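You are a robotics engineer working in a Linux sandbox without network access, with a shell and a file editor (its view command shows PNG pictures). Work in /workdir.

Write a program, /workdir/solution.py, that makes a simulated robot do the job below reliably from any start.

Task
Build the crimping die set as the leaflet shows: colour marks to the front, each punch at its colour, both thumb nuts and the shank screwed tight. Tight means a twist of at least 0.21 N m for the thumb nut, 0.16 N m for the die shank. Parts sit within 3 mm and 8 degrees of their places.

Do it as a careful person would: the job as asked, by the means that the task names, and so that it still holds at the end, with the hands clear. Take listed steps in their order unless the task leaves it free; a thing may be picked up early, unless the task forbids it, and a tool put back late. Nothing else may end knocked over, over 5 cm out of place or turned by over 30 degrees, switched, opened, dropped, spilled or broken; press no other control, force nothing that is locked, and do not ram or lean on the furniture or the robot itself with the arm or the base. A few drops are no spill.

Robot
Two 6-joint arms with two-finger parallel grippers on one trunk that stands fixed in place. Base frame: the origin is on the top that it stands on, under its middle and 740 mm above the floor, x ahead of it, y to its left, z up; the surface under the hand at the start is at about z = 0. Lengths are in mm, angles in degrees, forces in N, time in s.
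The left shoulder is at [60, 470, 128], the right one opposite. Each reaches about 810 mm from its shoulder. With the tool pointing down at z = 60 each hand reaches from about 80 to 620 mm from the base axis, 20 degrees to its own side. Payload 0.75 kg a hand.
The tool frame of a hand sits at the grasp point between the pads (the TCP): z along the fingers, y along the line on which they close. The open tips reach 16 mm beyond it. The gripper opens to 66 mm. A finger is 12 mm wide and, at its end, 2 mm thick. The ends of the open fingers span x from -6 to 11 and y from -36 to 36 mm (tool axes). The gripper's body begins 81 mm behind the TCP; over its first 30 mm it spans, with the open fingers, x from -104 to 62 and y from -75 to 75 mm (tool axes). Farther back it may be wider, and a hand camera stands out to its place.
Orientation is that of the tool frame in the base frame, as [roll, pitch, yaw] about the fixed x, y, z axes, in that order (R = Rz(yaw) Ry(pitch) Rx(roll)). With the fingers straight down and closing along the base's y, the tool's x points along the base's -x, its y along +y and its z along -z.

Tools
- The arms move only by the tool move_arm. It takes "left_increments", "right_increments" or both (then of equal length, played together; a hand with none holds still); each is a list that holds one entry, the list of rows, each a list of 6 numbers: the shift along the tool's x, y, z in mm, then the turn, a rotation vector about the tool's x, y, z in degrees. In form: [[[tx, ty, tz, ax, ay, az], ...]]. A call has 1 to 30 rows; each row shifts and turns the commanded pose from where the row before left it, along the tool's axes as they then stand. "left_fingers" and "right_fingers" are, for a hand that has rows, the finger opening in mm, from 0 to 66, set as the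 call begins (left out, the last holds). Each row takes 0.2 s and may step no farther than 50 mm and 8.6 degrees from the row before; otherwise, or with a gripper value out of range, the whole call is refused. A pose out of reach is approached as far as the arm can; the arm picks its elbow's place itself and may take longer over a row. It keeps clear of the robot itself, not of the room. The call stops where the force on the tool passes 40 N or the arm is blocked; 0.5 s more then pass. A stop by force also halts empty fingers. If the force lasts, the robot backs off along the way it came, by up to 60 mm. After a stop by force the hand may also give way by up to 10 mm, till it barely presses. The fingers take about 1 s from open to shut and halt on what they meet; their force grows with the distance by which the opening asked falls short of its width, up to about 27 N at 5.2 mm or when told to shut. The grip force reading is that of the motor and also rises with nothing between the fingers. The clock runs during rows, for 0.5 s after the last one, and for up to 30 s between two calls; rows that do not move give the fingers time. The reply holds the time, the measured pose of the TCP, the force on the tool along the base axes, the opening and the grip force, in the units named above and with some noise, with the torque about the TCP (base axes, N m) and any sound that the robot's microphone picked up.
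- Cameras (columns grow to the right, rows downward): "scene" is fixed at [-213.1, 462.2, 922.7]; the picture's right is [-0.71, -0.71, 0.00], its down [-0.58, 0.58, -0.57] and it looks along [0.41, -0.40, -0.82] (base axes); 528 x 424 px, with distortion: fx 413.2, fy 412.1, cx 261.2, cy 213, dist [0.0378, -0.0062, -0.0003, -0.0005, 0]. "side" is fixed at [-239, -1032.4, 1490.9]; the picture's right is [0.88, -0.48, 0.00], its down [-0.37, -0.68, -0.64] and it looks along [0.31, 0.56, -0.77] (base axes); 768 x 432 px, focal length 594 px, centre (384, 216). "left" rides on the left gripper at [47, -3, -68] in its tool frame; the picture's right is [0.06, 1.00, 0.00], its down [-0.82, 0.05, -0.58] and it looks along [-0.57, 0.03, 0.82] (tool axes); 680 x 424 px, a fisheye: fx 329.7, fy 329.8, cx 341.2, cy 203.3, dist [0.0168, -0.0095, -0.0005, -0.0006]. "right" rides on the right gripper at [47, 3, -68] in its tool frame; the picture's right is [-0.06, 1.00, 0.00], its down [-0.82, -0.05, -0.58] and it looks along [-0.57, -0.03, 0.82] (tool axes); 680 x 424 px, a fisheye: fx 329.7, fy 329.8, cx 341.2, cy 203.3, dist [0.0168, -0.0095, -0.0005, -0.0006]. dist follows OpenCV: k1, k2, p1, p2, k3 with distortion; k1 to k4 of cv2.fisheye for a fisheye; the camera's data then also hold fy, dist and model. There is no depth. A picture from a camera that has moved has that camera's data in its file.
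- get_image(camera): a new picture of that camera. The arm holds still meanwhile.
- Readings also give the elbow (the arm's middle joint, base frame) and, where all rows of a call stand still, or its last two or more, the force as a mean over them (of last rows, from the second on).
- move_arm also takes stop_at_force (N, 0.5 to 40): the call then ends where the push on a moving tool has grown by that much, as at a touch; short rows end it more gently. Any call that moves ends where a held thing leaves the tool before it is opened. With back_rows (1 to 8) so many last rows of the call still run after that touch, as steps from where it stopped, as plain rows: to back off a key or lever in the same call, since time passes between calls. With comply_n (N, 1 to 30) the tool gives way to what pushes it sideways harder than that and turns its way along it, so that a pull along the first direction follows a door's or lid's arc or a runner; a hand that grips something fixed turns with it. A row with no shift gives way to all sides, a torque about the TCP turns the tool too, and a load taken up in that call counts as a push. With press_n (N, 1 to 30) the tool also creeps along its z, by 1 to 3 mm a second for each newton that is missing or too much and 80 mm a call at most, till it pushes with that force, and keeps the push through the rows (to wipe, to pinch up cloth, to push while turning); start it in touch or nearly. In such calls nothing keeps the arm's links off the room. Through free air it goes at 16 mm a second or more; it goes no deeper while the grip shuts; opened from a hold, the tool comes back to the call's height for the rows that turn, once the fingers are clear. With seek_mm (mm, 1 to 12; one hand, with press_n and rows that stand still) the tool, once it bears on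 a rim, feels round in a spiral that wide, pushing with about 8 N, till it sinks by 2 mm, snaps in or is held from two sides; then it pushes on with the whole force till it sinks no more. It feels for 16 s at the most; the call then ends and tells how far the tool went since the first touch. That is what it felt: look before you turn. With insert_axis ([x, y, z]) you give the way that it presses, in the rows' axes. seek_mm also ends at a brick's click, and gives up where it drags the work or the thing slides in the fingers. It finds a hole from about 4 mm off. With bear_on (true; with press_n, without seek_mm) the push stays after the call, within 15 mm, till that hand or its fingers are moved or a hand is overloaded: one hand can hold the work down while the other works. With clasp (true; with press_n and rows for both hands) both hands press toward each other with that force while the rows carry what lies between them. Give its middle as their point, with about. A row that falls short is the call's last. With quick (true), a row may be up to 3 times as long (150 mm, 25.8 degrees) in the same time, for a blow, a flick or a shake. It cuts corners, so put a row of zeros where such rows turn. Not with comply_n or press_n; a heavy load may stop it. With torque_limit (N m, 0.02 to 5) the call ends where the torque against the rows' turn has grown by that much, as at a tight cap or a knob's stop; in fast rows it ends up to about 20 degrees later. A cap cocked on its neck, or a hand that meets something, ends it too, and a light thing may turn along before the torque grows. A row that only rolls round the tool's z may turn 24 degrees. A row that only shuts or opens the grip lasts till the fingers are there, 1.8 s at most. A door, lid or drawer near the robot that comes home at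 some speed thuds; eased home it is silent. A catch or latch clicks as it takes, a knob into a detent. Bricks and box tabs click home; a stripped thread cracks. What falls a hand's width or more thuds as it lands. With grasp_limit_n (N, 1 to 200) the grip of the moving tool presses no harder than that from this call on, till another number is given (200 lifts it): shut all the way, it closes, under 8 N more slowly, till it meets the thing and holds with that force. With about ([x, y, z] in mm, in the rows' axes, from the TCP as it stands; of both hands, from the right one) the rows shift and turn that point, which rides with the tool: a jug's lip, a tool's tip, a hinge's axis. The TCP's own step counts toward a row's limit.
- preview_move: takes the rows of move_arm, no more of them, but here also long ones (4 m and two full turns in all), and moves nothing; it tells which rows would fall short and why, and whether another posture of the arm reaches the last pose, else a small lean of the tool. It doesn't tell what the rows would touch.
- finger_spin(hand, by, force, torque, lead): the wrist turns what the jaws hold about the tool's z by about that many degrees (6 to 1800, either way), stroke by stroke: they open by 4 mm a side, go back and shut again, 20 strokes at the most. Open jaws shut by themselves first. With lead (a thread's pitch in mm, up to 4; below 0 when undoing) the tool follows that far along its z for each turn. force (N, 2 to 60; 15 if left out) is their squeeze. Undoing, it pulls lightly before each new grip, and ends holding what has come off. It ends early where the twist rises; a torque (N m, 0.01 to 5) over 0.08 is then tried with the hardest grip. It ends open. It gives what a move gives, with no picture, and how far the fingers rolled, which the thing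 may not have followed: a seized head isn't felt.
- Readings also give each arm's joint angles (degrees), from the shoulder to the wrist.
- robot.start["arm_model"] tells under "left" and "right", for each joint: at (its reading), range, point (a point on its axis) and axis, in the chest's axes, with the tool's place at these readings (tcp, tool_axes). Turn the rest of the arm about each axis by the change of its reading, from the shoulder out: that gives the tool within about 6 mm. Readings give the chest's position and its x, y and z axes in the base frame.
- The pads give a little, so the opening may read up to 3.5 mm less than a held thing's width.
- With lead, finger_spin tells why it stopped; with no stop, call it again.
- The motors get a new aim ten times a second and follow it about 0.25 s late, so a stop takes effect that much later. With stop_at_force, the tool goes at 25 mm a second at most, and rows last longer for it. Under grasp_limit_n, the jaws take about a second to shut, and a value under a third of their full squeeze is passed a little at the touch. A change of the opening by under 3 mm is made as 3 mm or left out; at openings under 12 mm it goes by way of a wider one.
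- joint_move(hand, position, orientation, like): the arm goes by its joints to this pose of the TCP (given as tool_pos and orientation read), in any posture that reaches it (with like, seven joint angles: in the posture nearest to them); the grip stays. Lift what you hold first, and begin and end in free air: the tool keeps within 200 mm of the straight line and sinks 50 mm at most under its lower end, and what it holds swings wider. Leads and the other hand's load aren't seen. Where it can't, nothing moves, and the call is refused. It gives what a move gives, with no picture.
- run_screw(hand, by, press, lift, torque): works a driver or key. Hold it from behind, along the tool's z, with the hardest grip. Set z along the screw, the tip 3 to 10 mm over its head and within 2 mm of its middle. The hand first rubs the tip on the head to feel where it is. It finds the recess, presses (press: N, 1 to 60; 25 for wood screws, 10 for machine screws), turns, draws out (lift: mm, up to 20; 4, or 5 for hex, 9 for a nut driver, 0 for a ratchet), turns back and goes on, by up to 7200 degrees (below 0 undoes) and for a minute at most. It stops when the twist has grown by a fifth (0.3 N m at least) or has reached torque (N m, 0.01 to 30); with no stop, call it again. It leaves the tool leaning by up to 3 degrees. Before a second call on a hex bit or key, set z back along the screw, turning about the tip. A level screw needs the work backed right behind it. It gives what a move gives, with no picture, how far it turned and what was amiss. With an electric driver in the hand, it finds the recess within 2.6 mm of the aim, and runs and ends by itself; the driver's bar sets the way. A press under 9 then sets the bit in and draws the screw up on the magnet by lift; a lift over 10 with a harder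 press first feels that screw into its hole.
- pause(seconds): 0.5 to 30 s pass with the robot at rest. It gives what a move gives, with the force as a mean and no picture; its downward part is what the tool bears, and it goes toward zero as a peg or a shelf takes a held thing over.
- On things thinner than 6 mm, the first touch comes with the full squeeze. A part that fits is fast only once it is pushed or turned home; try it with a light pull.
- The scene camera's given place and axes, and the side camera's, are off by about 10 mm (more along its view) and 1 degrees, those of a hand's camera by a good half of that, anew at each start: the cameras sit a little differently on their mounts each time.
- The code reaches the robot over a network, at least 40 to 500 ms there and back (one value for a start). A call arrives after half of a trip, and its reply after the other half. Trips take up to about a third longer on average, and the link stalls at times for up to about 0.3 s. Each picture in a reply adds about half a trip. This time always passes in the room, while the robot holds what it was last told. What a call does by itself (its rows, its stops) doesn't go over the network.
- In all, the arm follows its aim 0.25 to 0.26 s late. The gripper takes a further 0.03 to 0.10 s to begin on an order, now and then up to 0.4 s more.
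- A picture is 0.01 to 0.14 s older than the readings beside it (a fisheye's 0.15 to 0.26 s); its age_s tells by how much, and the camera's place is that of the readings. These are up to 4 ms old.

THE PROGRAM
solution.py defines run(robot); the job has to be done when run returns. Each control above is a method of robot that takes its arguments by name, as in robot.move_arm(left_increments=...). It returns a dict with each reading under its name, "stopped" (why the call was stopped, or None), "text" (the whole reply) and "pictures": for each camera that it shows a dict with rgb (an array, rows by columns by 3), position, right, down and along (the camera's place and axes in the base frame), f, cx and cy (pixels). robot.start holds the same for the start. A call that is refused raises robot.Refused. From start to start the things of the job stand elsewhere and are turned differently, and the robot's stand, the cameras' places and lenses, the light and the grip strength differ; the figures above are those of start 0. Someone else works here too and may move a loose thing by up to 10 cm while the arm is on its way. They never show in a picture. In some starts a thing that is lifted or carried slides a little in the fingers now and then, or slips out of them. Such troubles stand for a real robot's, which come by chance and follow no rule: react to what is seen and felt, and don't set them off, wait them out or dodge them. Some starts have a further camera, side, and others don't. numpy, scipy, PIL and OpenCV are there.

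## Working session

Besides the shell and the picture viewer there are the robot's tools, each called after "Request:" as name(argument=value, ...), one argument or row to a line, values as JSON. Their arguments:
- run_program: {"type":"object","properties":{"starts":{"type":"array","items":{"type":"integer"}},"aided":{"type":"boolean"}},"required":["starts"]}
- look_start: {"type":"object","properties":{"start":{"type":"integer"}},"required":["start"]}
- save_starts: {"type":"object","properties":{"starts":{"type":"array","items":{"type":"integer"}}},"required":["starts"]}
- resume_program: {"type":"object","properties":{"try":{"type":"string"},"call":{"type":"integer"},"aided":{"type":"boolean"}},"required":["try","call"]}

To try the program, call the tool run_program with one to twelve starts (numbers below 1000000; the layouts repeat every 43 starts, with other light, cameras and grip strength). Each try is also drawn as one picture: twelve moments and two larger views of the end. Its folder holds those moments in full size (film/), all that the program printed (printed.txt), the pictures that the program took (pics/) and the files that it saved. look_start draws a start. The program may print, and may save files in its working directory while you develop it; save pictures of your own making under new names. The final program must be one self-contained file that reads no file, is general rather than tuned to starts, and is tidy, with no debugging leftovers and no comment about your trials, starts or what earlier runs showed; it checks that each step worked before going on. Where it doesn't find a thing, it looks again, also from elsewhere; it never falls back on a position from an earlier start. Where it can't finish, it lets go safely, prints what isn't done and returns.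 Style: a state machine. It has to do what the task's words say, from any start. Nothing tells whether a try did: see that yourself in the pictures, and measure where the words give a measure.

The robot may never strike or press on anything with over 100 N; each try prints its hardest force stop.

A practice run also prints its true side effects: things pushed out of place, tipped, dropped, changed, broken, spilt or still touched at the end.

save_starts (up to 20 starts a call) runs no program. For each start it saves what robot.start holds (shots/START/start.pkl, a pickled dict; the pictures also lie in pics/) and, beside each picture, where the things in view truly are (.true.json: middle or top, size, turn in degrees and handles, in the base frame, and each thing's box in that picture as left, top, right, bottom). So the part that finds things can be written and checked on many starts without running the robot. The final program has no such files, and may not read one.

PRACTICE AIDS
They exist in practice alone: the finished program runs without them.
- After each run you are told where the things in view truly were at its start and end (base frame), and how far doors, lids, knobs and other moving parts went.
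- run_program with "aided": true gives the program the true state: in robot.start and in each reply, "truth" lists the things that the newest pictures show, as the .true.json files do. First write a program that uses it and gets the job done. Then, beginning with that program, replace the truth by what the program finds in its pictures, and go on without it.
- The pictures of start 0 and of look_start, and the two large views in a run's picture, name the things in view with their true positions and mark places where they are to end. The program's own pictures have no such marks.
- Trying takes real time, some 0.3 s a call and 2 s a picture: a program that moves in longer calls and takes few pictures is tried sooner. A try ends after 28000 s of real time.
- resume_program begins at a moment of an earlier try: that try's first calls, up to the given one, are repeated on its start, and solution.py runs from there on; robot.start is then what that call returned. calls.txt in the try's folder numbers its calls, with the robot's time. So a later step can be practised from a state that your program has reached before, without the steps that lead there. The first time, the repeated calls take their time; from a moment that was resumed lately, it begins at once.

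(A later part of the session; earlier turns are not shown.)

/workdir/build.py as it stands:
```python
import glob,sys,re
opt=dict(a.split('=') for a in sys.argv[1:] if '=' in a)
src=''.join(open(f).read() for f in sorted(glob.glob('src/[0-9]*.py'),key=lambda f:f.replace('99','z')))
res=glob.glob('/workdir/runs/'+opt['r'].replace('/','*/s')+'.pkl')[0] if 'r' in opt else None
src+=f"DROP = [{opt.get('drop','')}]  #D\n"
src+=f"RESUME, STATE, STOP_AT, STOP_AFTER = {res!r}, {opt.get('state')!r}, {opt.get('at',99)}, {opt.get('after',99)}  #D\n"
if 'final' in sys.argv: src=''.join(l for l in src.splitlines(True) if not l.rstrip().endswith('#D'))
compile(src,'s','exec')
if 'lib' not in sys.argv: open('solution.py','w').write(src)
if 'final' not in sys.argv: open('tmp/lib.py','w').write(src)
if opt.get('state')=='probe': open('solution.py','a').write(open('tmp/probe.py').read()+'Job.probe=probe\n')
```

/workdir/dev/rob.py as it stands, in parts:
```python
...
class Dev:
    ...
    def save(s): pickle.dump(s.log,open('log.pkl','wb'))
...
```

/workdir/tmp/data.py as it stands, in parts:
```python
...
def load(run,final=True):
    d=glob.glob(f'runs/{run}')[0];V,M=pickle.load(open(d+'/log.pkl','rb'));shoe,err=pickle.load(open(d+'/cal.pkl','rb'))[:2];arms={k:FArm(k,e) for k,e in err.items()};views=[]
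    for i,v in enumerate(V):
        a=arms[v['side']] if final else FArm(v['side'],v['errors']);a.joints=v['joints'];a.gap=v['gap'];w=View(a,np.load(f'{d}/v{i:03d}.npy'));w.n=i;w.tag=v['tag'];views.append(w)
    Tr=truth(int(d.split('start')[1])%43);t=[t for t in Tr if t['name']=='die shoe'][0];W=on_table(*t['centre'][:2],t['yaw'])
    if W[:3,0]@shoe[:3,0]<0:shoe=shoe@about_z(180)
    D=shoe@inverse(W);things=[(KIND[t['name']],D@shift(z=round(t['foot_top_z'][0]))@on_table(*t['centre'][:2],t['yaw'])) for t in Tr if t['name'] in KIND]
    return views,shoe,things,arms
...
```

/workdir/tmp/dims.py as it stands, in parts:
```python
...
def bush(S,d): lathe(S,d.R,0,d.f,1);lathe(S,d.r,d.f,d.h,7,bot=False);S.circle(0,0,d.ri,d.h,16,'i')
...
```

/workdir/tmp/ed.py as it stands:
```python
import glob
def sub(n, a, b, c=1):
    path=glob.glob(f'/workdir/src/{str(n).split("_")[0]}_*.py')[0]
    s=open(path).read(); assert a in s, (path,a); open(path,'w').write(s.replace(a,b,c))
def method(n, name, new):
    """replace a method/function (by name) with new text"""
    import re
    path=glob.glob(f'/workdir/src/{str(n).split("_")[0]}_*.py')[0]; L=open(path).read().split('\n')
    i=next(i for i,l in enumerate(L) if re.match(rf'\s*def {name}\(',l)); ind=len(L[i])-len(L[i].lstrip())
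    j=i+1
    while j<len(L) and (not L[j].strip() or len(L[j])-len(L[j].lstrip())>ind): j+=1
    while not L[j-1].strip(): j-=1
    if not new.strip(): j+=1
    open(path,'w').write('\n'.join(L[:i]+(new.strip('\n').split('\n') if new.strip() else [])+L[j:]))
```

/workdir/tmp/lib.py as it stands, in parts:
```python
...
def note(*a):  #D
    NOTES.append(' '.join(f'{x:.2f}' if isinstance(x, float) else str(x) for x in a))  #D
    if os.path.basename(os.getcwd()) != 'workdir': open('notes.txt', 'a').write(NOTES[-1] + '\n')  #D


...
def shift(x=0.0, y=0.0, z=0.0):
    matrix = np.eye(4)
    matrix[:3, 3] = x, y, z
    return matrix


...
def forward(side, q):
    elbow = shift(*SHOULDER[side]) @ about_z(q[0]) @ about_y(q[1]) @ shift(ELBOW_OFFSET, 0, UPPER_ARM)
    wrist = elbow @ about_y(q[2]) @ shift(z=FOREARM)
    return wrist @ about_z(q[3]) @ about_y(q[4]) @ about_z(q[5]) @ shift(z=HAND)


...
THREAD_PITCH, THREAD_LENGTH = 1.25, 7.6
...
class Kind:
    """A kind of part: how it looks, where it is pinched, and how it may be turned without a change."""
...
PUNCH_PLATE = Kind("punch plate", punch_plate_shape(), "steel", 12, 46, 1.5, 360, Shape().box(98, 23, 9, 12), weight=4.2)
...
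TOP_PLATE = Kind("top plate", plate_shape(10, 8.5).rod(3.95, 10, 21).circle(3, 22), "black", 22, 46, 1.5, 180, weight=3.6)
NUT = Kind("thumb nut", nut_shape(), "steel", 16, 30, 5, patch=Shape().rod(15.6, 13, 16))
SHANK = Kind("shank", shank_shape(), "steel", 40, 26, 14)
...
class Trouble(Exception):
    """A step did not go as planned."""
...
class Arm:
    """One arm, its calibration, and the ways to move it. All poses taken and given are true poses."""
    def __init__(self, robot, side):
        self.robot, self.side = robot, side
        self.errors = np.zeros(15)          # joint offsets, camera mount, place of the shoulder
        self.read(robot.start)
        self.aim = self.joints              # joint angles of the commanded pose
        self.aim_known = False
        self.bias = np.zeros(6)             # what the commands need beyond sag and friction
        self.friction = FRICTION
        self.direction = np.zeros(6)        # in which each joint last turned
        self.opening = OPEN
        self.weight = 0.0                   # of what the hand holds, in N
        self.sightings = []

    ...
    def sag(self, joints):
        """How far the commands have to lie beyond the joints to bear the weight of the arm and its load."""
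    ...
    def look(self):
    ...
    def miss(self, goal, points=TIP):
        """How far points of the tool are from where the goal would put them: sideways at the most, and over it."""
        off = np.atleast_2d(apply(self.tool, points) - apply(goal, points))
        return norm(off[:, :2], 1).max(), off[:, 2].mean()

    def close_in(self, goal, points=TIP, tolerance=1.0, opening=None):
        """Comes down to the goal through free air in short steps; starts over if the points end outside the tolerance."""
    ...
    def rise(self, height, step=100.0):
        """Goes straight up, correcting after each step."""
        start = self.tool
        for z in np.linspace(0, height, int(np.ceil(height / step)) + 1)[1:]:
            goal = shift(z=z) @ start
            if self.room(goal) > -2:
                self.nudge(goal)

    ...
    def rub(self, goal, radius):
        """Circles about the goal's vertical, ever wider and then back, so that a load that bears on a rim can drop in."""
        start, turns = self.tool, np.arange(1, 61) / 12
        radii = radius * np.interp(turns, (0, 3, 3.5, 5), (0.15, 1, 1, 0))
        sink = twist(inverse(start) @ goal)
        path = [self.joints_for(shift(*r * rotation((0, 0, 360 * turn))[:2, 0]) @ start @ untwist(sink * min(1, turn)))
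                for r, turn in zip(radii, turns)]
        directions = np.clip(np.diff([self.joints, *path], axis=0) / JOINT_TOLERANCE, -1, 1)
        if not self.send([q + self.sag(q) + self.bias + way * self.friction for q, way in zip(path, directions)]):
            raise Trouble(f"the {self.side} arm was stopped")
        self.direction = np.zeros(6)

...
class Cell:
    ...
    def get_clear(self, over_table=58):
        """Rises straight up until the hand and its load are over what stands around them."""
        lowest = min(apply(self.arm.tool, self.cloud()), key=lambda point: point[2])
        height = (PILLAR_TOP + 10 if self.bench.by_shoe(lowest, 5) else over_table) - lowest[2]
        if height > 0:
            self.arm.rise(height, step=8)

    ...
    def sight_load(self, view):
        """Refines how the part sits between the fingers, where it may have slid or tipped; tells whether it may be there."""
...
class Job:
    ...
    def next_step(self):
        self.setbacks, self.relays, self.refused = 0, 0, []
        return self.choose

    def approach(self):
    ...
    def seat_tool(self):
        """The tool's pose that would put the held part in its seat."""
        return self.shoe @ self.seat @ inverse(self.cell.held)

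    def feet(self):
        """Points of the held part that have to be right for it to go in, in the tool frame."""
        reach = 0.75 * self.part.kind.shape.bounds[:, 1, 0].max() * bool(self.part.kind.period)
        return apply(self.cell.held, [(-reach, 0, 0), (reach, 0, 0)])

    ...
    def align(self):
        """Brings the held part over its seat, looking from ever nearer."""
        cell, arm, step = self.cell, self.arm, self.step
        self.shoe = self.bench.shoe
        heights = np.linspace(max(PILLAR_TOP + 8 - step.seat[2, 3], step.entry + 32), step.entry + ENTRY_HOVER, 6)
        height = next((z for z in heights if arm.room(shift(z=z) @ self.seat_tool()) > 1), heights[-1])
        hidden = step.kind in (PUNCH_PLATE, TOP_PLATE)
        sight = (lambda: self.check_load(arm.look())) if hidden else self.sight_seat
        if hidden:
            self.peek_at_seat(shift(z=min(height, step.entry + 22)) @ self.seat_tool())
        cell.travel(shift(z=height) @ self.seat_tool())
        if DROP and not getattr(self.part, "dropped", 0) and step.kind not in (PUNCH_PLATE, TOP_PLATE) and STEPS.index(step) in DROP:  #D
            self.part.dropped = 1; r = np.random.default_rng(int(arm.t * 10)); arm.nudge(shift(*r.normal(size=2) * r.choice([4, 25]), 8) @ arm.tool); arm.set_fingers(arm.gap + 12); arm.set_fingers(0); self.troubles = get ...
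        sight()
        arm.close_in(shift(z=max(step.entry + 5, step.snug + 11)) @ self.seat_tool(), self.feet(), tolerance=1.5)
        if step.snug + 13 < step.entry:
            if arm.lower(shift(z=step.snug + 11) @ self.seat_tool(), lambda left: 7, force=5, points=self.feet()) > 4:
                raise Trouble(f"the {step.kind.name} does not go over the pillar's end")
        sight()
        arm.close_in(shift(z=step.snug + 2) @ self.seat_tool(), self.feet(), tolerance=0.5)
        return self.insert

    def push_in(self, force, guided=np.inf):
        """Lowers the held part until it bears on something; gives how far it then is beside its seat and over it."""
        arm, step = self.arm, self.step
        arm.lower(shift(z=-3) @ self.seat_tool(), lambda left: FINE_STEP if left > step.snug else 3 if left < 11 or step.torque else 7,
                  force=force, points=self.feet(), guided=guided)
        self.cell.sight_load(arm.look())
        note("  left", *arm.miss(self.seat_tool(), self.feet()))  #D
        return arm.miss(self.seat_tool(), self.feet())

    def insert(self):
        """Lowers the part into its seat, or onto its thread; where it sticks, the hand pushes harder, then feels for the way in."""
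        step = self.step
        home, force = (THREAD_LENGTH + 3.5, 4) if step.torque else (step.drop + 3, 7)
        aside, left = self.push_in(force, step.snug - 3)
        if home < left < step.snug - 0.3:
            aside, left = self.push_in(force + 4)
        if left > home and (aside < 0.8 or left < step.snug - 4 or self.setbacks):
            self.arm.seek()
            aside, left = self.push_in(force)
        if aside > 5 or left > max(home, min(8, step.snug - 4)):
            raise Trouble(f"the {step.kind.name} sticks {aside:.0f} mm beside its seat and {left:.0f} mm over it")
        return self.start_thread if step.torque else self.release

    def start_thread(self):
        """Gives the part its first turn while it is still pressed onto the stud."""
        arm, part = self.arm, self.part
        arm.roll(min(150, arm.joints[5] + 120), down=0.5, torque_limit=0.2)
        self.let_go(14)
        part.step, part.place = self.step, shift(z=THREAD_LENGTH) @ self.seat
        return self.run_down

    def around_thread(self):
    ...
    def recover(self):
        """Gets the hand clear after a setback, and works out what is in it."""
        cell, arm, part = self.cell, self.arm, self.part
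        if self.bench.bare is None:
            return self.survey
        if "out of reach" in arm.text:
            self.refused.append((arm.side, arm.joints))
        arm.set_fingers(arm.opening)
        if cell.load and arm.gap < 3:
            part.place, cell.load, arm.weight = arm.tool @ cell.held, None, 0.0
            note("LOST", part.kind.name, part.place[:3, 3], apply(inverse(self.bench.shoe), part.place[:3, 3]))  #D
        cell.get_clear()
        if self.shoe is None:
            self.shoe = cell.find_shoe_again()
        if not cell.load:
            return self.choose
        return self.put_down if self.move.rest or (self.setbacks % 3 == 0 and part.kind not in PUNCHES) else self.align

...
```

```bash
cd /workdir/tmp && cat > e.py <<'E'
from ed import *
method(5,'seek','')
sub(5,"np.interp(turns, (0, 3, 3.5, 5), (0.15, 1, 1, 0))","np.interp(turns, (0, 3.5, 4, 5), (0.12, 1, 1, 0))")
sub(9,"def push_in(self, force, guided=np.inf):","def push_in(self, force):")
sub(9,"force=force, points=self.feet(), guided=guided)","force=force, points=self.feet(), guided=step.snug - 3)")
method(9,'insert','''
    def insert(self):
        """Lowers the part into its seat, or onto its thread. Where it sticks, the hand pushes harder or rubs it about.

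        The punch plate is rubbed in at once: it would tip in the fingers if only one of its holes found its bush.
        """
        step, left = self.step, 0.0
        home, force = (THREAD_LENGTH + 3.5, 4) if step.torque else (step.drop + 3, 7)
        for rubbing in (step.kind is PUNCH_PLATE, True):
            if rubbing:
                height, radius = (step.snug + 0.5, 3.7) if step.kind in PLATES else (left, 3)
                self.arm.rub(shift(z=height - 4) @ self.seat_tool(), radius)
                note("  rub", *self.arm.miss(self.seat_tool(), self.feet()))  #D
            aside, left = self.push_in(force)
            if home < left < step.snug - 0.3:
                aside, left = self.push_in(force + 4)
            if left <= home or aside > 5:
                break
        if aside > 5 or left > max(home, min(8, step.snug - 4)):
            raise Trouble(f"the {step.kind.name} sticks {aside:.0f} mm beside its seat and {left:.0f} mm over it")
        return self.start_thread if step.torque else self.release
''')
sub(9,"hidden = step.kind in (PUNCH_PLATE, TOP_PLATE)","hidden = step.kind in PLATES")
sub(9,"arm.close_in(shift(z=step.snug + 2) @ self.seat_tool(), self.feet(), tolerance=0.5)","arm.close_in(shift(z=step.snug + (4 if step.kind is PUNCH_PLATE else 2.5)) @ self.seat_tool(), self.feet(), tolerance=0.5)")
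sub(4,'NUT = Kind(','PLATES = PUNCH_PLATE, TOP_PLATE\nNUT = Kind(')
E
python e.py && cat > probe.py <<'E'

def probe(self):
    self.align()
    arm, step, base, r = self.arm, self.step, self.shoe, np.random.default_rng(1)
    for k in range(10):
        a = r.uniform(0, 6.3); off = np.r_[np.cos(a), np.sin(a)] * (1.2, 1.8, 2.4)[k % 3]
        self.shoe = base @ shift(*off)
        arm.close_in(shift(z=step.snug + 2.5) @ self.seat_tool(), self.feet(), tolerance=0.9)
        note("OFF", off)
        try:
            self.insert()
        except Trouble as t:
            note("FAIL", t)
        self.shoe = base
        arm.rise(28 - arm.miss(self.seat_tool(), self.feet())[1], step=5)
        self.cell.sight_load(arm.look())
    return None
E
cd .. && grep -B22 'thumb nut sticks' runs/042_start11/notes.txt | grep '^== align'
```

```text
== align t=1420 calls=1045
```

```bash
cd /workdir && python build.py r=042_start11/1045 state=probe
```

```text
(no output)
```

Request:
resume_program(
  try="042_start11",
  call=1045,
)

```text
start 11: the program ran to its end; ended at 1572 s after 125 calls; force stops 0; side effects: die nut is still touched; picture: runs/044_start11/film.png
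truly, at the start (base frame, mm): die shoe middle [312.0, -67.0, 63.0], turned 87.0 degrees; anvil middle [325.0, 254.0, 12.0], turned 136.0 degrees; strip guide middle [133.0, -49.0, 10.0], turned 21.0 degrees; stop post middle [366.0, 157.0, 20.0], turned 16.0 degrees; die spring middle [548.0, 144.0, 25.0], turned -124.0 degrees; guide bush middle [350.0, 371.0, 14.0], turned 117.0 degrees; strip guide middle [315.0, 191.0, 10.0], turned -8.0 degrees; stop post middle [210.0, -117.0, 20.0], turned 54.0 degrees; die spring middle [407.0, 231.0, 25.0], turned -180.0 degrees; guide bush middle [79.0, 289.0, 14.0], turned -136.0 degrees; punch plate middle [419.0, 96.0, 6.0], turned -92.0 degrees; wire punch middle [283.0, -384.0, 26.0], turned -83.0 degrees; sleeve punch middle [272.0, -301.0, 26.0], turned -83.0 degrees; trim punch middle [278.0, -342.0, 26.0], turned -83.0 degrees; top plate middle [432.0, -230.0, 11.0], turned -77.0 degrees; thumb nut middle [240.0, -225.0, 8.0], turned -36.0 degrees
truly, at the end (base frame, mm): die shoe middle [312.0, -67.0, 63.0], turned 87.0 degrees; anvil middle [313.0, -67.0, 34.0], turned -93.0 degrees; strip guide middle [275.0, -65.0, 32.0], turned 87.0 degrees; stop post middle [310.0, -115.0, 42.0], turned -17.0 degrees; die spring middle [309.0, -142.0, 47.0], turned -111.0 degrees; guide bush middle [317.0, 9.0, 86.0], turned 87.0 degrees; strip guide middle [350.0, -70.0, 32.0], turned 87.0 degrees; stop post middle [315.0, -19.0, 42.0], turned 66.0 degrees; die spring middle [316.0, 8.0, 47.0], turned 118.0 degrees; guide bush middle [308.0, -143.0, 86.0], turned 161.0 degrees; punch plate middle [314.0, -66.0, 83.0], turned 87.0 degrees; wire punch middle [312.0, -90.0, 77.0], turned -41.0 degrees; top plate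 middle [312.0, -67.0, 110.0], turned -93.0 degrees; thumb nut middle [316.0, 8.0, 125.0], turned -61.0 degrees; thumb nut middle [308.0, -143.0, 117.0], turned -95.0 degrees; die shank middle [376.0, -504.0, 20.0], turned -95.0 degrees
Not done: thumb nut, shank
```

```bash
cd /workdir && grep '^OFF\|^FAIL\|^TROUBLE\|^STOPPED\|  left\|  rub\|lower\|close\|load' runs/044_start11/notes.txt | cut -c1-150 | sed -n 1,60p
```

```text
  load 0 1.56 0.90 1.56 0.90 41 [ 0.1 -0.  -0.1  0.2  0.2  0. ]
   close n1.0/-6.7
  load 1 1.57 0.90 1.57 0.90 41 [ 0.   0.  -0.1 -0.1 -0.  -0. ]
   close n0.8/-2.7 n3.0/0.8 n2.5/0.0 n3.7/-2.4 n3.1/3.4 n1.5/-3.2
   close
OFF [-1.2 -0.1]
   lower g0.9/17.9:1 g0.8/14.0:1 g0.9/13.8:3 g0.8/13.8:5 g0.9/13.7:6
  load 2 1.47 0.81 1.47 0.81 42 [-0.1  0.   0.  -0.2 -0.7  0. ]
  left 1.04 10.77
  load 3 1.55 0.90 1.55 0.90 42 [-0.1  0.   0.2 -0.1 -0.2 -0. ]
   close n1.5/7.6 n1.5/-1.9 n3.0/-3.2 n5.0/-2.4 n2.1/-5.7 n4.6/-2.8
OFF [ 1.7 -0.5]
   lower n4.3/19.2:5
  load 4 1.49 0.88 1.49 0.88 42 [ 0.   0.  -0.2  0.  -1.5 -0. ]
  left 4.12 16.47
  rub 1.57 8.23
   lower n2.0/11.2:-4 g2.1/11.2:2 g1.9/11.5:9
  load 5 1.41 0.80 1.41 0.80 40 [-0.1  0.  -0.2  0.1 -0.5 -0. ]
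  left 1.72 8.77
  load 6 1.44 0.85 1.44 0.85 40 [-0.1  0.   0.1 -0.1 -0.2 -0. ]
   close n2.6/0.0
OFF [1.5 1.9]
   lower n4.4/19.7:13
  load 7 1.38 0.82 1.38 0.82 40 [-0.  -0.   0.1  0.2 -0.3  0. ]
  left 4.32 16.66
  rub 1.73 16.44
   lower n2.0/18.9:18
  load 8 1.25 0.79 1.25 0.79 42 [ 0.1  0.  -0.7  0.6 -3.1  0. ]
  left 1.60 16.85
FAIL the thumb nut sticks 2 mm beside its seat and 17 mm over it
  load 9 1.10 0.47 1.23 0.80 46 [-1.2  0.1 -3.3 -0.4  1.2 -0.1]
   close n5.3/-2.0
OFF [ 1.1 -0.4]
   lower n1.6/10.1:12
  load 10 1.29 0.74 1.29 0.74 46 [-0.7  0.1 -1.4 -0.1 -1.  -0. ]
  left 0.61 8.57
  load 11 1.28 0.76 1.28 0.76 46 [-0.   0.  -0.  -0.1 -0.6 -0. ]
   close
OFF [-0.7  1.7]
   lower n1.0/11.4:12
  load 12 1.29 0.77 1.29 0.77 47 [-0.8 -0.1  0.1 -0.1 -0.4  0. ]
  left 1.62 8.23
  load 13 1.29 0.77 1.29 0.77 47 [ 0.  -0.   0.   0.  -0.1  0. ]
   close
OFF [-2.1  1.1]
   lower n2.2/11.1:13
  load 14 1.27 0.74 1.27 0.74 47 [-0.2  0.  -0.   0.2  0.   0. ]
  left 2.33 8.15
  load 15 1.27 0.74 1.27 0.74 47 [ 0. -0. -0.  0. -0.  0.]
   close
OFF [ 0.6 -1.1]
   lower n2.1/11.4:8
  load 16 1.22 0.67 1.22 0.67 46 [-0.5  0.1 -0.2  0.  -0.1 -0.1]
  left 1.61 8.57
  load 17 1.26 0.74 1.26 0.74 46 [-0.1 -0.   0.1  0.2 -0.3  0. ]
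   close
OFF [-1.5  1. ]
   lower n0.9/11.3:14
  load 18 1.26 0.72 1.26 0.72 46 [-0.4  0.  -0.4 -0.   0.6 -0. ]
  left 1.23 8.57
```

```bash
cd /workdir && grep '^plan' runs/042_start11/notes.txt | tail -5 | cut -c1-150; python - <<'E'
import sys; sys.path.insert(0,'tmp')
from lib import *
import pickle
np.set_printoptions(precision=1,suppress=True,linewidth=200)
V,M,F=pickle.load(open('runs/044_start11/log.pkl','rb'))
for m in M[:20]:
    a,b=forward(m[0],m[3]),forward(m[0],m[4])
    print(m[0][0],round(m[1],1),'aim',m[3][:5],'err',(m[3]-m[4])[:5],'cart',(a-b)[:3,3],'pos',b[:3,3],'F',m[5],m[8])
E
sed -n '/^def forward/,$p' src/1_geometry.py | head -50; grep -n "^JOINT_\|^UPPER\|^SHOULDER" src/1_geometry.py
```

```text
plan green punch upright [ 281.4 -338.9] right 0.04 None [314.8 -39.   55. ] [ 60.3  31.3  68.   -2.9  81.5 -26.4]
plan top plate upright [ 434.8 -225.1] right 0.16 None [314.  -63.4  99. ] [ 58.9  26.4  74.2  -2.9  80.2 -28.2]
plan thumb nut upright [ 383.6 -393.4] right 0.00 None [ 310.5 -138.9  109. ] [53.6 12.8 92.4 -2.9 75.6 -3.1]
plan thumb nut upright [ 242.5 -221.1] right 0.84 None [318.   12.9 109. ] [62.6 42.8 43.2 -2.9 94.8  6.1]
plan shank upright [ 380.6 -500.5] right 0.00 None [314.1 -63.1 109. ] [58.7 25.1 72.  -2.9 83.7  1.9]
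r 1424.4 aim [ 62.9  44.7  27.5  -2.9 106.2] err [ 0.1  1.5 -7.  -0.1  3.8] cart [ 0.2  3.2 21. ] pos [316.9   7.3 170.3] F [-4.9 -9.5 -4.1] 15
r 1426.0 aim [ 62.   43.4  34.5  -2.5 101.6] err [-0.3  0.4 -4.6 -0.2  3.1] cart [ 3.7 -0.7 19.8] pos [319.2   8.  148.4] F [1.2 4.1 1.3] 2
r 1427.8 aim [ 62.8  43.4  36.2  -3.1 100.5] err [ 0.2  0.4 -3.6 -0.1  2.5] cart [-0.8  1.7 15.3] pos [318.9   7.9 144.1] F [-0.3  0.2  1.4] 2
r 1429.0 aim [ 62.2  44.   31.2  -2.9 104. ] err [-0.4  0.8 -5.8 -0.1  3.3] cart [ 5.   0.5 22.3] pos [317.7   6.5 156.9] F [-4.3 -8.  -3.3] 3
r 1430.1 aim [ 62.1  44.   34.3  -2.9 102.5] err [-0.5  0.3 -3.5 -0.1  2.4] cart [ 4.4 -1.6 15.3] pos [317.7   6.5 147.6] F [0.4 0.2 0.7] 2
r 1431.4 aim [ 62.1  44.2  31.   -2.9 104.2] err [-0.4  0.3 -4.6 -0.2  2.5] cart [ 4.4  0.1 21.2] pos [318.8   6.3 156.8] F [-2.9 -5.7 -1.7] 3
r 1432.5 aim [ 62.8  42.7  34.3  -3.  102.1] err [ 0.3 -1.  -3.8 -0.2  2.4] cart [-1.8  1.7 28.9] pos [319.2   6.3 146.8] F [4.  7.4 1.4] 2
r 1433.7 aim [ 62.8  44.1  31.1  -3.  104. ] err [ 0.2  0.2 -5.7 -0.2  3.2] cart [-0.2  3.2 27.1] pos [317.9   6.9 152.2] F [-1.7 -4.3 -3.3] 3
r 1434.8 aim [ 62.2  42.2  35.8  -3.  101.3] err [-0.5 -0.6 -4.3 -0.2  2.9] cart [ 4.9 -1.6 27.8] pos [317.1   5.9 144.4] F [ 4.9 10.1  2.6] 2
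r 1436.1 aim [ 62.1  44.2  31.1  -3.  104.4] err [-0.5  0.4 -4.6 -0.1  2.8] cart [ 4.6 -1.3 20. ] pos [318.6   6.7 157.8] F [ 0.8  2.7 -0.1] 3
r 1437.2 aim [ 62.1  42.9  33.5  -3.  103. ] err [-0.4 -1.  -3.6 -0.1  2.3] cart [ 3.9 -1.9 27.7] pos [318.6   5.9 150.2] F [ 1.1  4.4 -0.7] 2
r 1438.2 aim [ 62.7  42.1  36.3  -2.9 100.5] err [ 0.2 -1.1 -3.3 -0.   2.2] cart [-1.3  1.3 27.8] pos [319.    7.2 143.6] F [3.7 5.5 0. ] 2
r 1439.1 aim [62.1 42.  36.9 -2.9 99.9] err [-0.4 -1.4 -2.6 -0.1  1.9] cart [ 3.6 -2.4 26.4] pos [319.9   8.2 142.7] F [3.3 7.6 0.8] 1
r 1440.0 aim [62.1 41.4 38.4 -2.9 99. ] err [-0.5 -1.6 -2.4 -0.1  2. ] cart [ 3.7 -3.2 28. ] pos [319.4   8.1 138.8] F [ 4.9 10.9  0.8] 1
r 1440.9 aim [62.1 41.  39.8 -2.9 98.1] err [-0.5 -1.4 -2.3 -0.1  2.2] cart [ 3.6 -3.7 25.3] pos [319.3   8.  138.5] F [ 5.4 12.1  3. ] 1
r 1441.8 aim [62.  40.5 41.2 -2.9 97.1] err [-0.6 -1.1 -2.3 -0.   2.3] cart [ 3.8 -4.3 22.3] pos [319.2   7.8 138.5] F [ 5.4 12.7  4.6] 1
r 1442.7 aim [62.  40.2 42.4 -2.9 96.2] err [-0.6 -1.  -2.  -0.1  2.3] cart [ 3.8 -4.9 19.4] pos [319.2   7.7 138.4] F [ 5.7 10.9  5.8] 1
r 1444.1 aim [62.  40.8 39.8 -2.9 97.5] err [-0.6 -0.4 -4.1 -0.1  3.1] cart [ 5.2 -2.4 24.7] pos [319.2   7.8 141. ] F [-3.3 -3.9 -4.8] 2
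r 1445.1 aim [62.  41.  38.3 -2.9 98.8] err [-0.4 -0.2 -4.5 -0.1  2.7] cart [ 4.6  0.7 25. ] pos [319.6   4.4 146.3] F [-3.3 -6.1 -3.2] 2
r 1446.2 aim [62.7 41.4 36.7 -2.9 99.6] err [ 0.4  0.1 -4.3 -0.3  2.5] cart [-1.2  3.5 21.2] pos [319.7   6.4 154.7] F [-4.8 -6.5 -2.7] 2
def forward(side, q):
    elbow = shift(*SHOULDER[side]) @ about_z(q[0]) @ about_y(q[1]) @ shift(ELBOW_OFFSET, 0, UPPER_ARM)
    wrist = elbow @ about_y(q[2]) @ shift(z=FOREARM)
    return wrist @ about_z(q[3]) @ about_y(q[4]) @ about_z(q[5]) @ shift(z=HAND)


def backward(side, tool):
    """Joint angles of a tool pose; a pose beyond reach gives the stretched arm."""
    x, y, z = tool[:3, 3] - HAND * tool[:3, 2] - SHOULDER[side]
    out, upper = np.hypot(x, y), np.hypot(ELBOW_OFFSET, UPPER_ARM)
    bend = np.arccos(np.clip((out ** 2 + z ** 2 - upper ** 2 - FOREARM ** 2) / (2 * upper * FOREARM), -1, 1))
    crook = np.arctan2(ELBOW_OFFSET, UPPER_ARM)
    lift = np.arctan2(out, z) - np.arctan2(FOREARM * np.sin(bend), upper + FOREARM * np.cos(bend)) - crook
    q1, q2, q3 = np.degrees([np.arctan2(y, x), lift, bend + crook])
    rest = (rotation((0, 0, q1)) @ rotation((0, q2 + q3, 0))).T @ tool[:3, :3]
    wrist = np.arctan2(rest[1, 2], rest[0, 2]), np.arccos(np.clip(rest[2, 2], -1, 1)), np.arctan2(rest[2, 1], -rest[2, 0])
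    return np.r_[q1, q2, q3, np.degrees(wrist)]


def joint_room(q):
    """How far the joints are from their nearest limit."""
    return min((q - JOINT_LOW).min(), (JOINT_HIGH - q).min())


120:SHOULDER = {"left": np.array([60, 470, 128.0]), "right": np.array([60, -470, 128.0])}
121:JOINT_SIGNS = {"left": np.array([-1, 1, 1, -1, 1, -1]), "right": np.ones(6)}
122:JOINT_LOW = np.array([-150, -95, 14, -120, 10, -168])
123:JOINT_HIGH = np.array([150, 67, 165, 120, 120, 168])
```

```bash
cd /workdir && cat > tmp/t32.py <<'E'
import sys; sys.path.insert(0,'tmp')
from lib import *
import pickle,glob
np.set_printoptions(precision=2,suppress=True,linewidth=200)
a=Arm.__new__(Arm);a.weight=0
D=[]
for d in glob.glob('runs/040_*')+glob.glob('runs/042_*')+glob.glob('runs/034_start[025]'):
    try: V,M,F=pickle.load(open(d+'/log.pkl','rb'))
    except Exception: continue
    for m in M:
        if m[9] and m[8]: D.append(np.r_[m[4],m[3]-m[4]-a.sag(m[4]),int(d.split('start')[1]),m[0]=='left'])
D=np.array(D);np.save('tmp/D.npy',D)
for lo,hi in zip((14,20,24,28,32,36,40,44,48,54,60,70,90,110),(20,24,28,32,36,40,44,48,54,60,70,90,110,170)):
    s=D[(D[:,2]>=lo)&(D[:,2]<hi)]
    if len(s): print(lo,hi,len(s),np.median(s[:,6:11],0),'sd',s[:,7:9].std(0),'by start',{int(k):round(float(np.median(s[s[:,12]==k,8])),1) for k in set(s[:,12]) if (s[:,12]==k).sum()>8} if hi<55 else '')
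E
python tmp/t32.py
```

```text
14 20 25 [-0.03  2.25 -2.5  -0.07  1.28] sd [2.36 4.64] by start {11: -7.8}
20 24 17 [-0.11  0.87 -1.16 -0.01  0.4 ] sd [2.07 4.3 ] by start {}
24 28 35 [ 0.    0.67 -0.46  0.01  0.15] sd [0.96 1.42] by start {12: -0.2}
28 32 38 [-0.    0.43  0.01  0.04 -0.02] sd [1.26 1.38] by start {12: 0.7}
32 36 107 [-0.12 -0.21 -0.19 -0.02  0.04] sd [1.08 1.57] by start {1: -0.6, 7: -0.0, 11: -0.9, 12: 0.9}
36 40 169 [ 0.14  0.26 -0.12 -0.    0.03] sd [0.94 1.47] by start {0: 2.2, 1: -0.1, 3: -0.1, 4: -0.1, 7: -0.1, 11: -0.6, 12: 0.7, 14: 0.3}
40 44 335 [ 0.03  0.33 -0.17  0.05  0.21] sd [0.83 1.  ] by start {1: -0.4, 2: -0.4, 3: 0.1, 4: -0.1, 5: 0.2, 6: -0.0, 7: 0.4, 10: 0.1, 11: -0.9, 12: 0.4, 13: 0.1, 14: -0.2}
44 48 328 [ 0.06 -0.51  0.15  0.01  0.03] sd [0.79 0.75] by start {1: -0.5, 2: 0.1, 3: 0.3, 4: 0.1, 5: 0.2, 6: -0.1, 7: 0.3, 8: 0.3, 10: 0.2, 11: -0.4, 13: 0.2}
48 54 758 [-0.01  0.17 -0.04  0.03  0.11] sd [0.75 0.83] by start {0: 0.2, 1: -0.2, 2: -0.2, 3: -0.5, 4: 0.2, 5: -0.1, 6: 0.3, 7: -0.2, 8: -0.0, 10: 0.3, 11: 0.0, 12: -0.1, 13: -0.5, 14: -0.1, 15: 0.3}
54 60 590 [0.07 0.3  0.08 0.06 0.05] sd [0.72 0.63] by start 
60 70 993 [ 0.03  0.53  0.13  0.01 -0.  ] sd [0.68 0.65] by start 
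70 90 3607 [0.   0.36 0.2  0.01 0.01] sd [0.63 0.69] by start 
90 110 3561 [0.05 0.14 0.23 0.02 0.02] sd [0.58 0.68] by start 
110 170 3789 [ 0.03  0.14  0.35  0.01 -0.02] sd [0.54 0.64] by start 
```

```bash
cd /workdir && cat > tmp/t33.py <<'E'
import sys; sys.path.insert(0,'tmp')
from lib import *
import pickle,glob
np.set_printoptions(precision=0,suppress=True,linewidth=200)
a=Arm.__new__(Arm);a.weight=0
for run,side in zip(sys.argv[1::2],sys.argv[2::2]):
    V,M,F=pickle.load(open(f'runs/{run}/log.pkl','rb'))
    M=[m for m in M if m[0]==side]
    print(run,'joint_moves at',[round(m[1]) for m in M if not m[8]])
    D=np.array([np.r_[m[1],(forward(side,m[3]-a.sag(m[4]))-forward(side,m[4]))[:3,3],m[4][2]] for m in M if m[9] and m[8]])
    print(*[np.median(c,0) for c in np.array_split(D,24)])
E
python tmp/t33.py 042_start11 right 034_start0 right 042_start13 right; sed -n 1045,1052p runs/042_start11/calls.txt
```

```text
042_start11 joint_moves at [5, 1473, 1738]
[117.   1.  -2.  -2.  96.] [254.   1.  -4.  -7.  86.] [354.   0.  -2.  -6.  87.] [566.   1.  -3.  -7.  81.] [602.  -2.  -1.  -5.  92.] [775.  -1.  -3.  -6.  90.] [906.  -1.  -1.  -2. 130.] [942.   2.  -4.  -4.  82.] [983.   3.  -2.  -7.  76.] [1018.    2.   -1.   -4.  129.] [1057.    1.   -3.   -7.   90.] [1097.    1.   -1.   -4.   74.] [1138.   -1.   -2.   -6.   92.] [1199.    2.   -1.    2.   92.] [1274.    1.   -0.    4.   92.] [1348.    2.    1.    8.   92.] [1394.   -1.   -0.   10.   92.] [1436.    2.    0.    6.   40.] [1500.   -1.   -1.   -3.   43.] [1574.   -2.    1.   -0.   43.] [1651.   -2.    2.    4.   43.] [1746.   -3.    1.   -1.  119.] [1786.   -0.   -1.   -3.   71.] [1873.    0.   -0.    3.   72.]
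034_start0 joint_moves at []
[146.   1.  -2.  -2.  67.] [240.   1.  -2.  -4. 114.] [332.  -0.  -3.  -4. 116.] [380.  -2.  -2.  -6.  99.] [469.  -0.  -3.  -5. 110.] [520.   1.  -2.  -6.  56.] [560.  -0.  -3.  -6.  99.] [696.  -2.  -3.  -4. 118.] [832.  -4.  -3.  -5. 120.] [919.  -4.  -2.  -4.  90.] [966.  -2.  -2.  -2. 114.] [1003.   -4.   -1.   -2.  119.] [1045.   -4.   -2.   -3.  115.] [1087.   -4.   -2.   -3.  113.] [1130.   -4.   -4.   -5.  100.] [1171.   -3.   -4.   -3.  107.] [1237.   -0.   -1.    1.  120.] [1343.   -0.    1.    7.  121.] [1443.   -0.   -2.   -4.  121.] [1543.   -0.   -1.   -0.   90.] [1638.   -0.    1.    6.   91.] [1748.   -1.   -2.   -4.  107.] [1794.    1.   -1.   -5.  104.] [1875.    1.    0.    5.  106.]
042_start13 joint_moves at [6, 1427, 1724]
[132.  -2.  -2.  -1.  90.] [275.  -1.  -1.  -6.  87.] [320.  -4.  -3.  -7.  90.] [421.  -1.  -3.  -5. 109.] [786.  -0.  -4.  -7.  90.] [825.  -1.  -3.  -4. 103.] [936.  -2.  -0.  -3.  74.] [972.  -2.  -1.  -5. 118.] [1009.   -4.   -1.   -7.   84.] [1051.   -3.   -1.   -4.   92.] [1087.   -4.    0.   -5.   99.] [1128.    0.   -1.   -4.   79.] [1170.   -2.   -1.   -5.   97.] [1227.   -1.    1.    3.   98.] [1307.   -2.    0.    6.   98.] [1389.   -2.   -1.    6.   99.] [1466.   -2.   -1.    2.   49.] [1520.   -0.   -0.    2.   52.] [1600.   -1.    0.    5.   52.] [1680.   -2.   -0.    3.   53.] [1766.   -1.   -2.   -3.  128.] [1808.    2.   -1.   -5.   75.] [1861.   -0.    0.   -1.   77.] [1935.   -1.    0.    7.   78.]
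1045 1420.6 s get_image
1046 1424.5 s move_arm
1047 1424.7 s get_image
1048 1426.2 s move_arm
1049 1426.5 s get_image
1050 1427.9 s move_arm
1051 1429.2 s move_arm
1052 1430.2 s move_arm
```

```bash
cd /workdir/tmp && cat > e.py <<'E'
from ed import *
sub(9,'''        self.setbacks, self.relays, self.refused = 0, 0, []
        return self.choose''','''        self.setbacks, self.relays, self.refused = 0, 0, []
        self.arm.aim_known = False
        return self.choose''')
sub(9,'''        cell.get_clear()
        if self.shoe is None:''','''        cell.get_clear()
        arm.aim_known = False
        if self.shoe is None:''')
sub(5,"        self.aim_known = False\n        self.bias","        self.aim_known = False              # stops and screwing shift the commanded pose\n        self.bias")
E
python e.py && cd .. && python build.py after=12 && rm -rf tmp/src_045 && cp -r src tmp/src_045
```

```text
(no output)
```

Request:
run_program(
  starts=[14,16,17,18,19,20],
  aided=true,
)

```text
start 14: the program ran to its end; ended at 2103 s after 1528 calls; force stops 0; side effects: none; picture: runs/045_start14/film.png
truly, at the start (base frame, mm): die shoe middle [292.0, -154.0, 63.0], turned -170.0 degrees; anvil middle [438.0, 194.0, 12.0], turned -167.0 degrees; strip guide middle [418.0, 340.0, 10.0], turned -156.0 degrees; stop post middle [151.0, 210.0, 20.0], turned 34.0 degrees; die spring middle [538.0, 280.0, 25.0], turned 164.0 degrees; guide bush middle [254.0, 338.0, 14.0], turned 88.0 degrees; strip guide middle [172.0, -13.0, 10.0], turned 20.0 degrees; stop post middle [209.0, 123.0, 20.0], turned -170.0 degrees; die spring middle [206.0, 222.0, 25.0], turned -95.0 degrees; guide bush middle [288.0, 117.0, 14.0], turned 58.0 degrees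; punch plate middle [396.0, 34.0, 6.0], turned -98.0 degrees; wire punch middle [178.0, -339.0, 26.0], turned -52.0 degrees; sleeve punch middle [359.0, -326.0, 22.0], turned 33.0 degrees; trim punch middle [152.0, -306.0, 26.0], turned -52.0 degrees; top plate middle [454.0, -220.0, 11.0], turned -90.0 degrees; thumb nut middle [323.0, -265.0, 8.0], turned 160.0 degrees
truly, at the end (base frame, mm): die shoe middle [292.0, -154.0, 63.0], turned -170.0 degrees; anvil middle [292.0, -154.0, 34.0], turned 10.0 degrees; strip guide middle [286.0, -117.0, 32.0], turned -170.0 degrees; stop post middle [245.0, -162.0, 42.0], turned 159.0 degrees; die spring middle [218.0, -166.0, 47.0], turned 86.0 degrees; guide bush middle [367.0, -141.0, 86.0], turned 52.0 degrees; strip guide middle [299.0, -191.0, 32.0], turned 10.0 degrees; stop post middle [340.0, -146.0, 42.0], turned 125.0 degrees; die spring middle [367.0, -142.0, 47.0], turned -141.0 degrees; guide bush middle [218.0, -167.0, 86.0], turned 42.0 degrees; punch plate middle [293.0, -155.0, 83.0], turned -170.0 degrees; wire punch middle [317.0, -150.0, 77.0], turned -88.0 degrees; sleeve punch middle [293.0, -155.0, 77.0], turned 28.0 degrees; trim punch middle [269.0, -158.0, 77.0], turned -105.0 degrees; top plate middle [292.0, -154.0, 110.0], turned -170.0 degrees; thumb nut middle [217.0, -167.0, 117.0], turned -170.0 degrees
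grasp: the right arm was stopped
approach: the right arm was stopped
The die set is built.

start 16: the program ran to its end; ended at 735 s after 521 calls; force stops 0; side effects: none; picture: runs/045_start16/film.png
truly, at the start (base frame, mm): die shoe middle [206.0, -79.0, 63.0], turned -163.0 degrees; anvil middle [275.0, 409.0, 12.0], turned 174.0 degrees; strip guide middle [111.0, 284.0, 10.0], turned 101.0 degrees; stop post middle [129.0, 169.0, 20.0], turned -19.0 degrees; die spring middle [175.0, 361.0, 25.0], turned 82.0 degrees; guide bush middle [24.0, 90.0, 14.0], turned -105.0 degrees; strip guide middle [238.0, 56.0, 10.0], turned 108.0 degrees; stop post middle [195.0, 126.0, 20.0], turned -159.0 degrees; die spring middle [219.0, 238.0, 25.0], turned -47.0 degrees; guide bush middle [292.0, 328.0, 14.0], turned 161.0 degrees; punch plate middle [356.0, 154.0, 6.0], turned -84.0 degrees; wire punch middle [141.0, -284.0, 26.0], turned -105.0 degrees; sleeve punch middle [162.0, -203.0, 26.0], turned -105.0 degrees; trim punch middle [152.0, -244.0, 26.0], turned -105.0 degrees; top plate middle [368.0, -256.0, 11.0], turned -91.0 degrees; thumb nut middle [243.0, -195.0, 8.0], turned -84.0 degrees
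truly, at the end (base frame, mm): die shoe middle [206.0, -79.0, 63.0], turned -163.0 degrees; anvil middle [206.0, -79.0, 34.0], turned 17.0 degrees; strip guide middle [195.0, -43.0, 32.0], turned 16.0 degrees; stop post middle [160.0, -94.0, 42.0], turned -108.0 degrees; die spring middle [134.0, -102.0, 47.0], turned -163.0 degrees; guide bush middle [25.0, 98.0, 14.0], turned -106.0 degrees; strip guide middle [217.0, -115.0, 32.0], turned 17.0 degrees; stop post middle [252.0, -65.0, 42.0], turned -71.0 degrees; die spring middle [279.0, -57.0, 47.0], turned -106.0 degrees; guide bush middle [278.0, -56.0, 86.0], turned 109.0 degrees; punch plate middle [356.0, 154.0, 6.0], turned -84.0 degrees; wire punch middle [141.0, -284.0, 26.0], turned -105.0 degrees; sleeve punch middle [162.0, -203.0, 26.0], turned -105.0 degrees; trim punch middle [152.0, -244.0, 26.0], turned -105.0 degrees; top plate middle [368.0, -256.0, 11.0], turned -91.0 degrees; thumb nut middle [243.0, -195.0, 8.0], turned -84.0 degrees
align: no clear way for the right arm
align: no clear way for the right arm
align: no clear way for the right arm
set_down: no clear way for the right arm
set_down: no clear way for the right arm
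set_down: no clear way for the right arm
set_down: no clear way for the right arm
set_down: no clear way for the right arm
Not done: guide bush, punch plate, red punch, yellow punch, green punch, top plate, thumb nut, thumb nut, shank

start 17: the program ran to its end; ended at 2248 s after 1315 calls; force stops 0; side effects: none; picture: runs/045_start17/film.png
truly, at the start (base frame, mm): die shoe middle [261.0, -7.0, 63.0], turned -71.0 degrees; anvil middle [578.0, 219.0, 12.0], turned -24.0 degrees; strip guide middle [148.0, 347.0, 10.0], turned 72.0 degrees; stop post middle [365.0, 181.0, 20.0], turned -125.0 degrees; die spring middle [295.0, 193.0, 25.0], turned 81.0 degrees; guide bush middle [154.0, 236.0, 14.0], turned 57.0 degrees; strip guide middle [438.0, 261.0, 10.0], turned 88.0 degrees; stop post middle [199.0, 143.0, 20.0], turned 140.0 degrees; die spring middle [347.0, 235.0, 25.0], turned -66.0 degrees; guide bush middle [324.0, 371.0, 14.0], turned 68.0 degrees; punch plate middle [454.0, -11.0, 6.0], turned -88.0 degrees; wire punch middle [262.0, -285.0, 26.0], turned -62.0 degrees; sleeve punch middle [223.0, -210.0, 26.0], turned -62.0 degrees; trim punch middle [243.0, -247.0, 26.0], turned -62.0 degrees; top plate middle [471.0, -252.0, 11.0], turned -113.0 degrees; thumb nut middle [335.0, -213.0, 8.0], turned -105.0 degrees
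truly, at the end (base frame, mm): die shoe middle [262.0, -7.0, 63.0], turned -71.0 degrees; anvil middle [261.0, -7.0, 34.0], turned -71.0 degrees; strip guide middle [297.0, 5.0, 32.0], turned -70.0 degrees; stop post middle [278.0, -53.0, 42.0], turned -153.0 degrees; die spring middle [237.0, 64.0, 47.0], turned 101.0 degrees; guide bush middle [287.0, -79.0, 86.0], turned 27.0 degrees; strip guide middle [226.0, -20.0, 32.0], turned 109.0 degrees; stop post middle [246.0, 38.0, 42.0], turned 154.0 degrees; die spring middle [287.0, -79.0, 47.0], turned -101.0 degrees; guide bush middle [237.0, 65.0, 86.0], turned 33.0 degrees; punch plate middle [263.0, -7.0, 83.0], turned -71.0 degrees; wire punch middle [254.0, 15.0, 77.0], turned -58.0 degrees; sleeve punch middle [263.0, -8.0, 77.0], turned -13.0 degrees; trim punch middle [271.0, -30.0, 77.0], turned -13.0 degrees; top plate middle [262.0, -7.0, 110.0], turned -71.0 degrees; thumb nut middle [287.0, -79.0, 117.0], turned -79.0 degrees
approach: the left arm was stopped
approach: the left arm was stopped
approach: the left arm was stopped on its way
approach: the left arm was stopped on its way
tighten: the fingers did not close on the thumb nut
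The die set is built.

start 18: the program ran to its end; ended at 2020 s after 1257 calls; force stops 0; side effects: none; picture: runs/045_start18/film.png
truly, at the start (base frame, mm): die shoe middle [163.0, -47.0, 63.0], turned 60.0 degrees; anvil middle [281.0, 331.0, 12.0], turned 128.0 degrees; strip guide middle [223.0, 170.0, 10.0], turned 116.0 degrees; stop post middle [88.0, 184.0, 20.0], turned 123.0 degrees; die spring middle [179.0, 244.0, 25.0], turned -95.0 degrees; guide bush middle [192.0, 413.0, 14.0], turned 136.0 degrees; strip guide middle [381.0, 331.0, 10.0], turned 149.0 degrees; stop post middle [9.0, 255.0, 20.0], turned -143.0 degrees; die spring middle [213.0, 346.0, 25.0], turned 3.0 degrees; guide bush middle [238.0, 474.0, 14.0], turned -47.0 degrees; punch plate middle [348.0, 118.0, 6.0], turned -110.0 degrees; wire punch middle [51.0, -304.0, 26.0], turned -120.0 degrees; sleeve punch middle [92.0, -231.0, 26.0], turned -120.0 degrees; trim punch middle [72.0, -267.0, 26.0], turned -120.0 degrees; top plate middle [328.0, -97.0, 11.0], turned -91.0 degrees; thumb nut middle [275.0, -235.0, 8.0], turned -75.0 degrees
truly, at the end (base frame, mm): die shoe middle [163.0, -47.0, 63.0], turned 60.0 degrees; anvil middle [163.0, -47.0, 34.0], turned 59.0 degrees; strip guide middle [130.0, -28.0, 32.0], turned 59.0 degrees; stop post middle [138.0, -88.0, 42.0], turned 104.0 degrees; die spring middle [124.0, -113.0, 47.0], turned -136.0 degrees; guide bush middle [124.0, -113.0, 86.0], turned -74.0 degrees; strip guide middle [195.0, -67.0, 32.0], turned 60.0 degrees; die spring middle [202.0, 19.0, 47.0], turned -75.0 degrees; guide bush middle [201.0, 18.0, 86.0], turned -121.0 degrees; punch plate middle [162.0, -49.0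, 83.0], turned 60.0 degrees; wire punch middle [150.0, -70.0, 77.0], turned -120.0 degrees; sleeve punch middle [162.0, -48.0, 77.0], turned -165.0 degrees; trim punch middle [174.0, -28.0, 77.0], turned -134.0 degrees; top plate middle [163.0, -47.0, 110.0], turned -120.0 degrees; thumb nut middle [201.0, 19.0, 117.0], turned -56.0 degrees; thumb nut middle [124.0, -112.0, 117.0], turned -68.0 degrees
align: the right arm was stopped on its way
approach: the shank is not where it was
The die set is built.

start 19: the program ran to its end; ended at 1921 s after 1379 calls; force stops 0; side effects: none; picture: runs/045_start19/film.png
truly, at the start (base frame, mm): die shoe middle [181.0, -90.0, 63.0], turned -157.0 degrees; anvil middle [209.0, 192.0, 12.0], turned 123.0 degrees; strip guide middle [277.0, 371.0, 10.0], turned -126.0 degrees; stop post middle [505.0, 326.0, 20.0], turned 109.0 degrees; die spring middle [320.0, 55.0, 25.0], turned 143.0 degrees; guide bush middle [312.0, 229.0, 14.0], turned -85.0 degrees; strip guide middle [371.0, -33.0, 10.0], turned 9.0 degrees; stop post middle [126.0, 27.0, 20.0], turned -180.0 degrees; die spring middle [379.0, 403.0, 25.0], turned 24.0 degrees; guide bush middle [95.0, 166.0, 14.0], turned -86.0 degrees; punch plate middle [405.0, 167.0, 6.0], turned 100.0 degrees; wire punch middle [183.0, -318.0, 26.0], turned -97.0 degrees; sleeve punch middle [192.0, -235.0, 26.0], turned -97.0 degrees; trim punch middle [188.0, -276.0, 26.0], turned -97.0 degrees; top plate middle [396.0, -187.0, 11.0], turned 93.0 degrees; thumb nut middle [318.0, -238.0, 8.0], turned -93.0 degrees
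truly, at the end (base frame, mm): die shoe middle [181.0, -90.0, 63.0], turned -157.0 degrees; anvil middle [182.0, -90.0, 34.0], turned 22.0 degrees; strip guide middle [166.0, -55.0, 32.0], turned 24.0 degrees; stop post middle [137.0, -109.0, 42.0], turned -23.0 degrees; die spring middle [112.0, -119.0, 47.0], turned 155.0 degrees; guide bush middle [251.0, -60.0, 86.0], turned -112.0 degrees; strip guide middle [197.0, -124.0, 32.0], turned 23.0 degrees; stop post middle [226.0, -71.0, 42.0], turned 149.0 degrees; die spring middle [251.0, -61.0, 47.0], turned -66.0 degrees; guide bush middle [111.0, -119.0, 86.0], turned -39.0 degrees; punch plate middle [182.0, -89.0, 83.0], turned -157.0 degrees; wire punch middle [203.0, -79.0, 77.0], turned -71.0 degrees; sleeve punch middle [181.0, -88.0, 77.0], turned -132.0 degrees; trim punch middle [159.0, -98.0, 77.0], turned -133.0 degrees; top plate middle [182.0, -90.0, 110.0], turned 23.0 degrees; thumb nut middle [251.0, -60.0, 117.0], turned -82.0 degrees
lift: the left arm was stopped
approach: the spring is no longer seen under the fingers
align: no clear way for the left arm
align: no clear way for the left arm
align: no clear way for the left arm
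approach: the shank is not where it was
The die set is built.

start 20: the program ran to its end; ended at 1702 s after 1210 calls; force stops 0; side effects: none; picture: runs/045_start20/film.png
truly, at the start (base frame, mm): die shoe middle [184.0, -148.0, 63.0], turned 123.0 degrees; anvil middle [133.0, 51.0, 12.0], turned 29.0 degrees; strip guide middle [521.0, 189.0, 10.0], turned 118.0 degrees; stop post middle [199.0, 70.0, 20.0], turned -25.0 degrees; die spring middle [322.0, -93.0, 25.0], turned -164.0 degrees; guide bush middle [75.0, 117.0, 14.0], turned -85.0 degrees; strip guide middle [223.0, 327.0, 10.0], turned 105.0 degrees; stop post middle [149.0, 223.0, 20.0], turned 117.0 degrees; die spring middle [239.0, 51.0, 25.0], turned -89.0 degrees; guide bush middle [250.0, 136.0, 14.0], turned -171.0 degrees; punch plate middle [310.0, 95.0, 6.0], turned -89.0 degrees; wire punch middle [228.0, -432.0, 26.0], turned -62.0 degrees; sleeve punch middle [188.0, -358.0, 26.0], turned -62.0 degrees; trim punch middle [208.0, -395.0, 26.0], turned -62.0 degrees; top plate middle [411.0, -216.0, 11.0], turned -80.0 degrees; thumb nut middle [302.0, -326.0, 8.0], turned -110.0 degrees
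truly, at the end (base frame, mm): die shoe middle [184.0, -148.0, 63.0], turned 123.0 degrees; anvil middle [185.0, -147.0, 34.0], turned 123.0 degrees; strip guide middle [216.0, -128.0, 32.0], turned 123.0 degrees; stop post middle [158.0, -107.0, 42.0], turned -39.0 degrees; die spring middle [225.0, -212.0, 47.0], turned -131.0 degrees; guide bush middle [143.0, -84.0, 86.0], turned -103.0 degrees; strip guide middle [152.0, -168.0, 32.0], turned -58.0 degrees; stop post middle [210.0, -188.0, 42.0], turned 43.0 degrees; die spring middle [144.0, -84.0, 47.0], turned -40.0 degrees; guide bush middle [226.0, -212.0, 86.0], turned -163.0 degrees; punch plate middle [184.0, -149.0, 83.0], turned 123.0 degrees; wire punch middle [197.0, -168.0, 77.0], turned 2.0 degrees; sleeve punch middle [184.0, -148.0, 77.0], turned 5.0 degrees; trim punch middle [170.0, -129.0, 77.0], turned 30.0 degrees; top plate middle [185.0, -147.0, 110.0], turned -57.0 degrees; thumb nut middle [143.0, -84.0, 117.0], turned -72.0 degrees
The die set is built.
```

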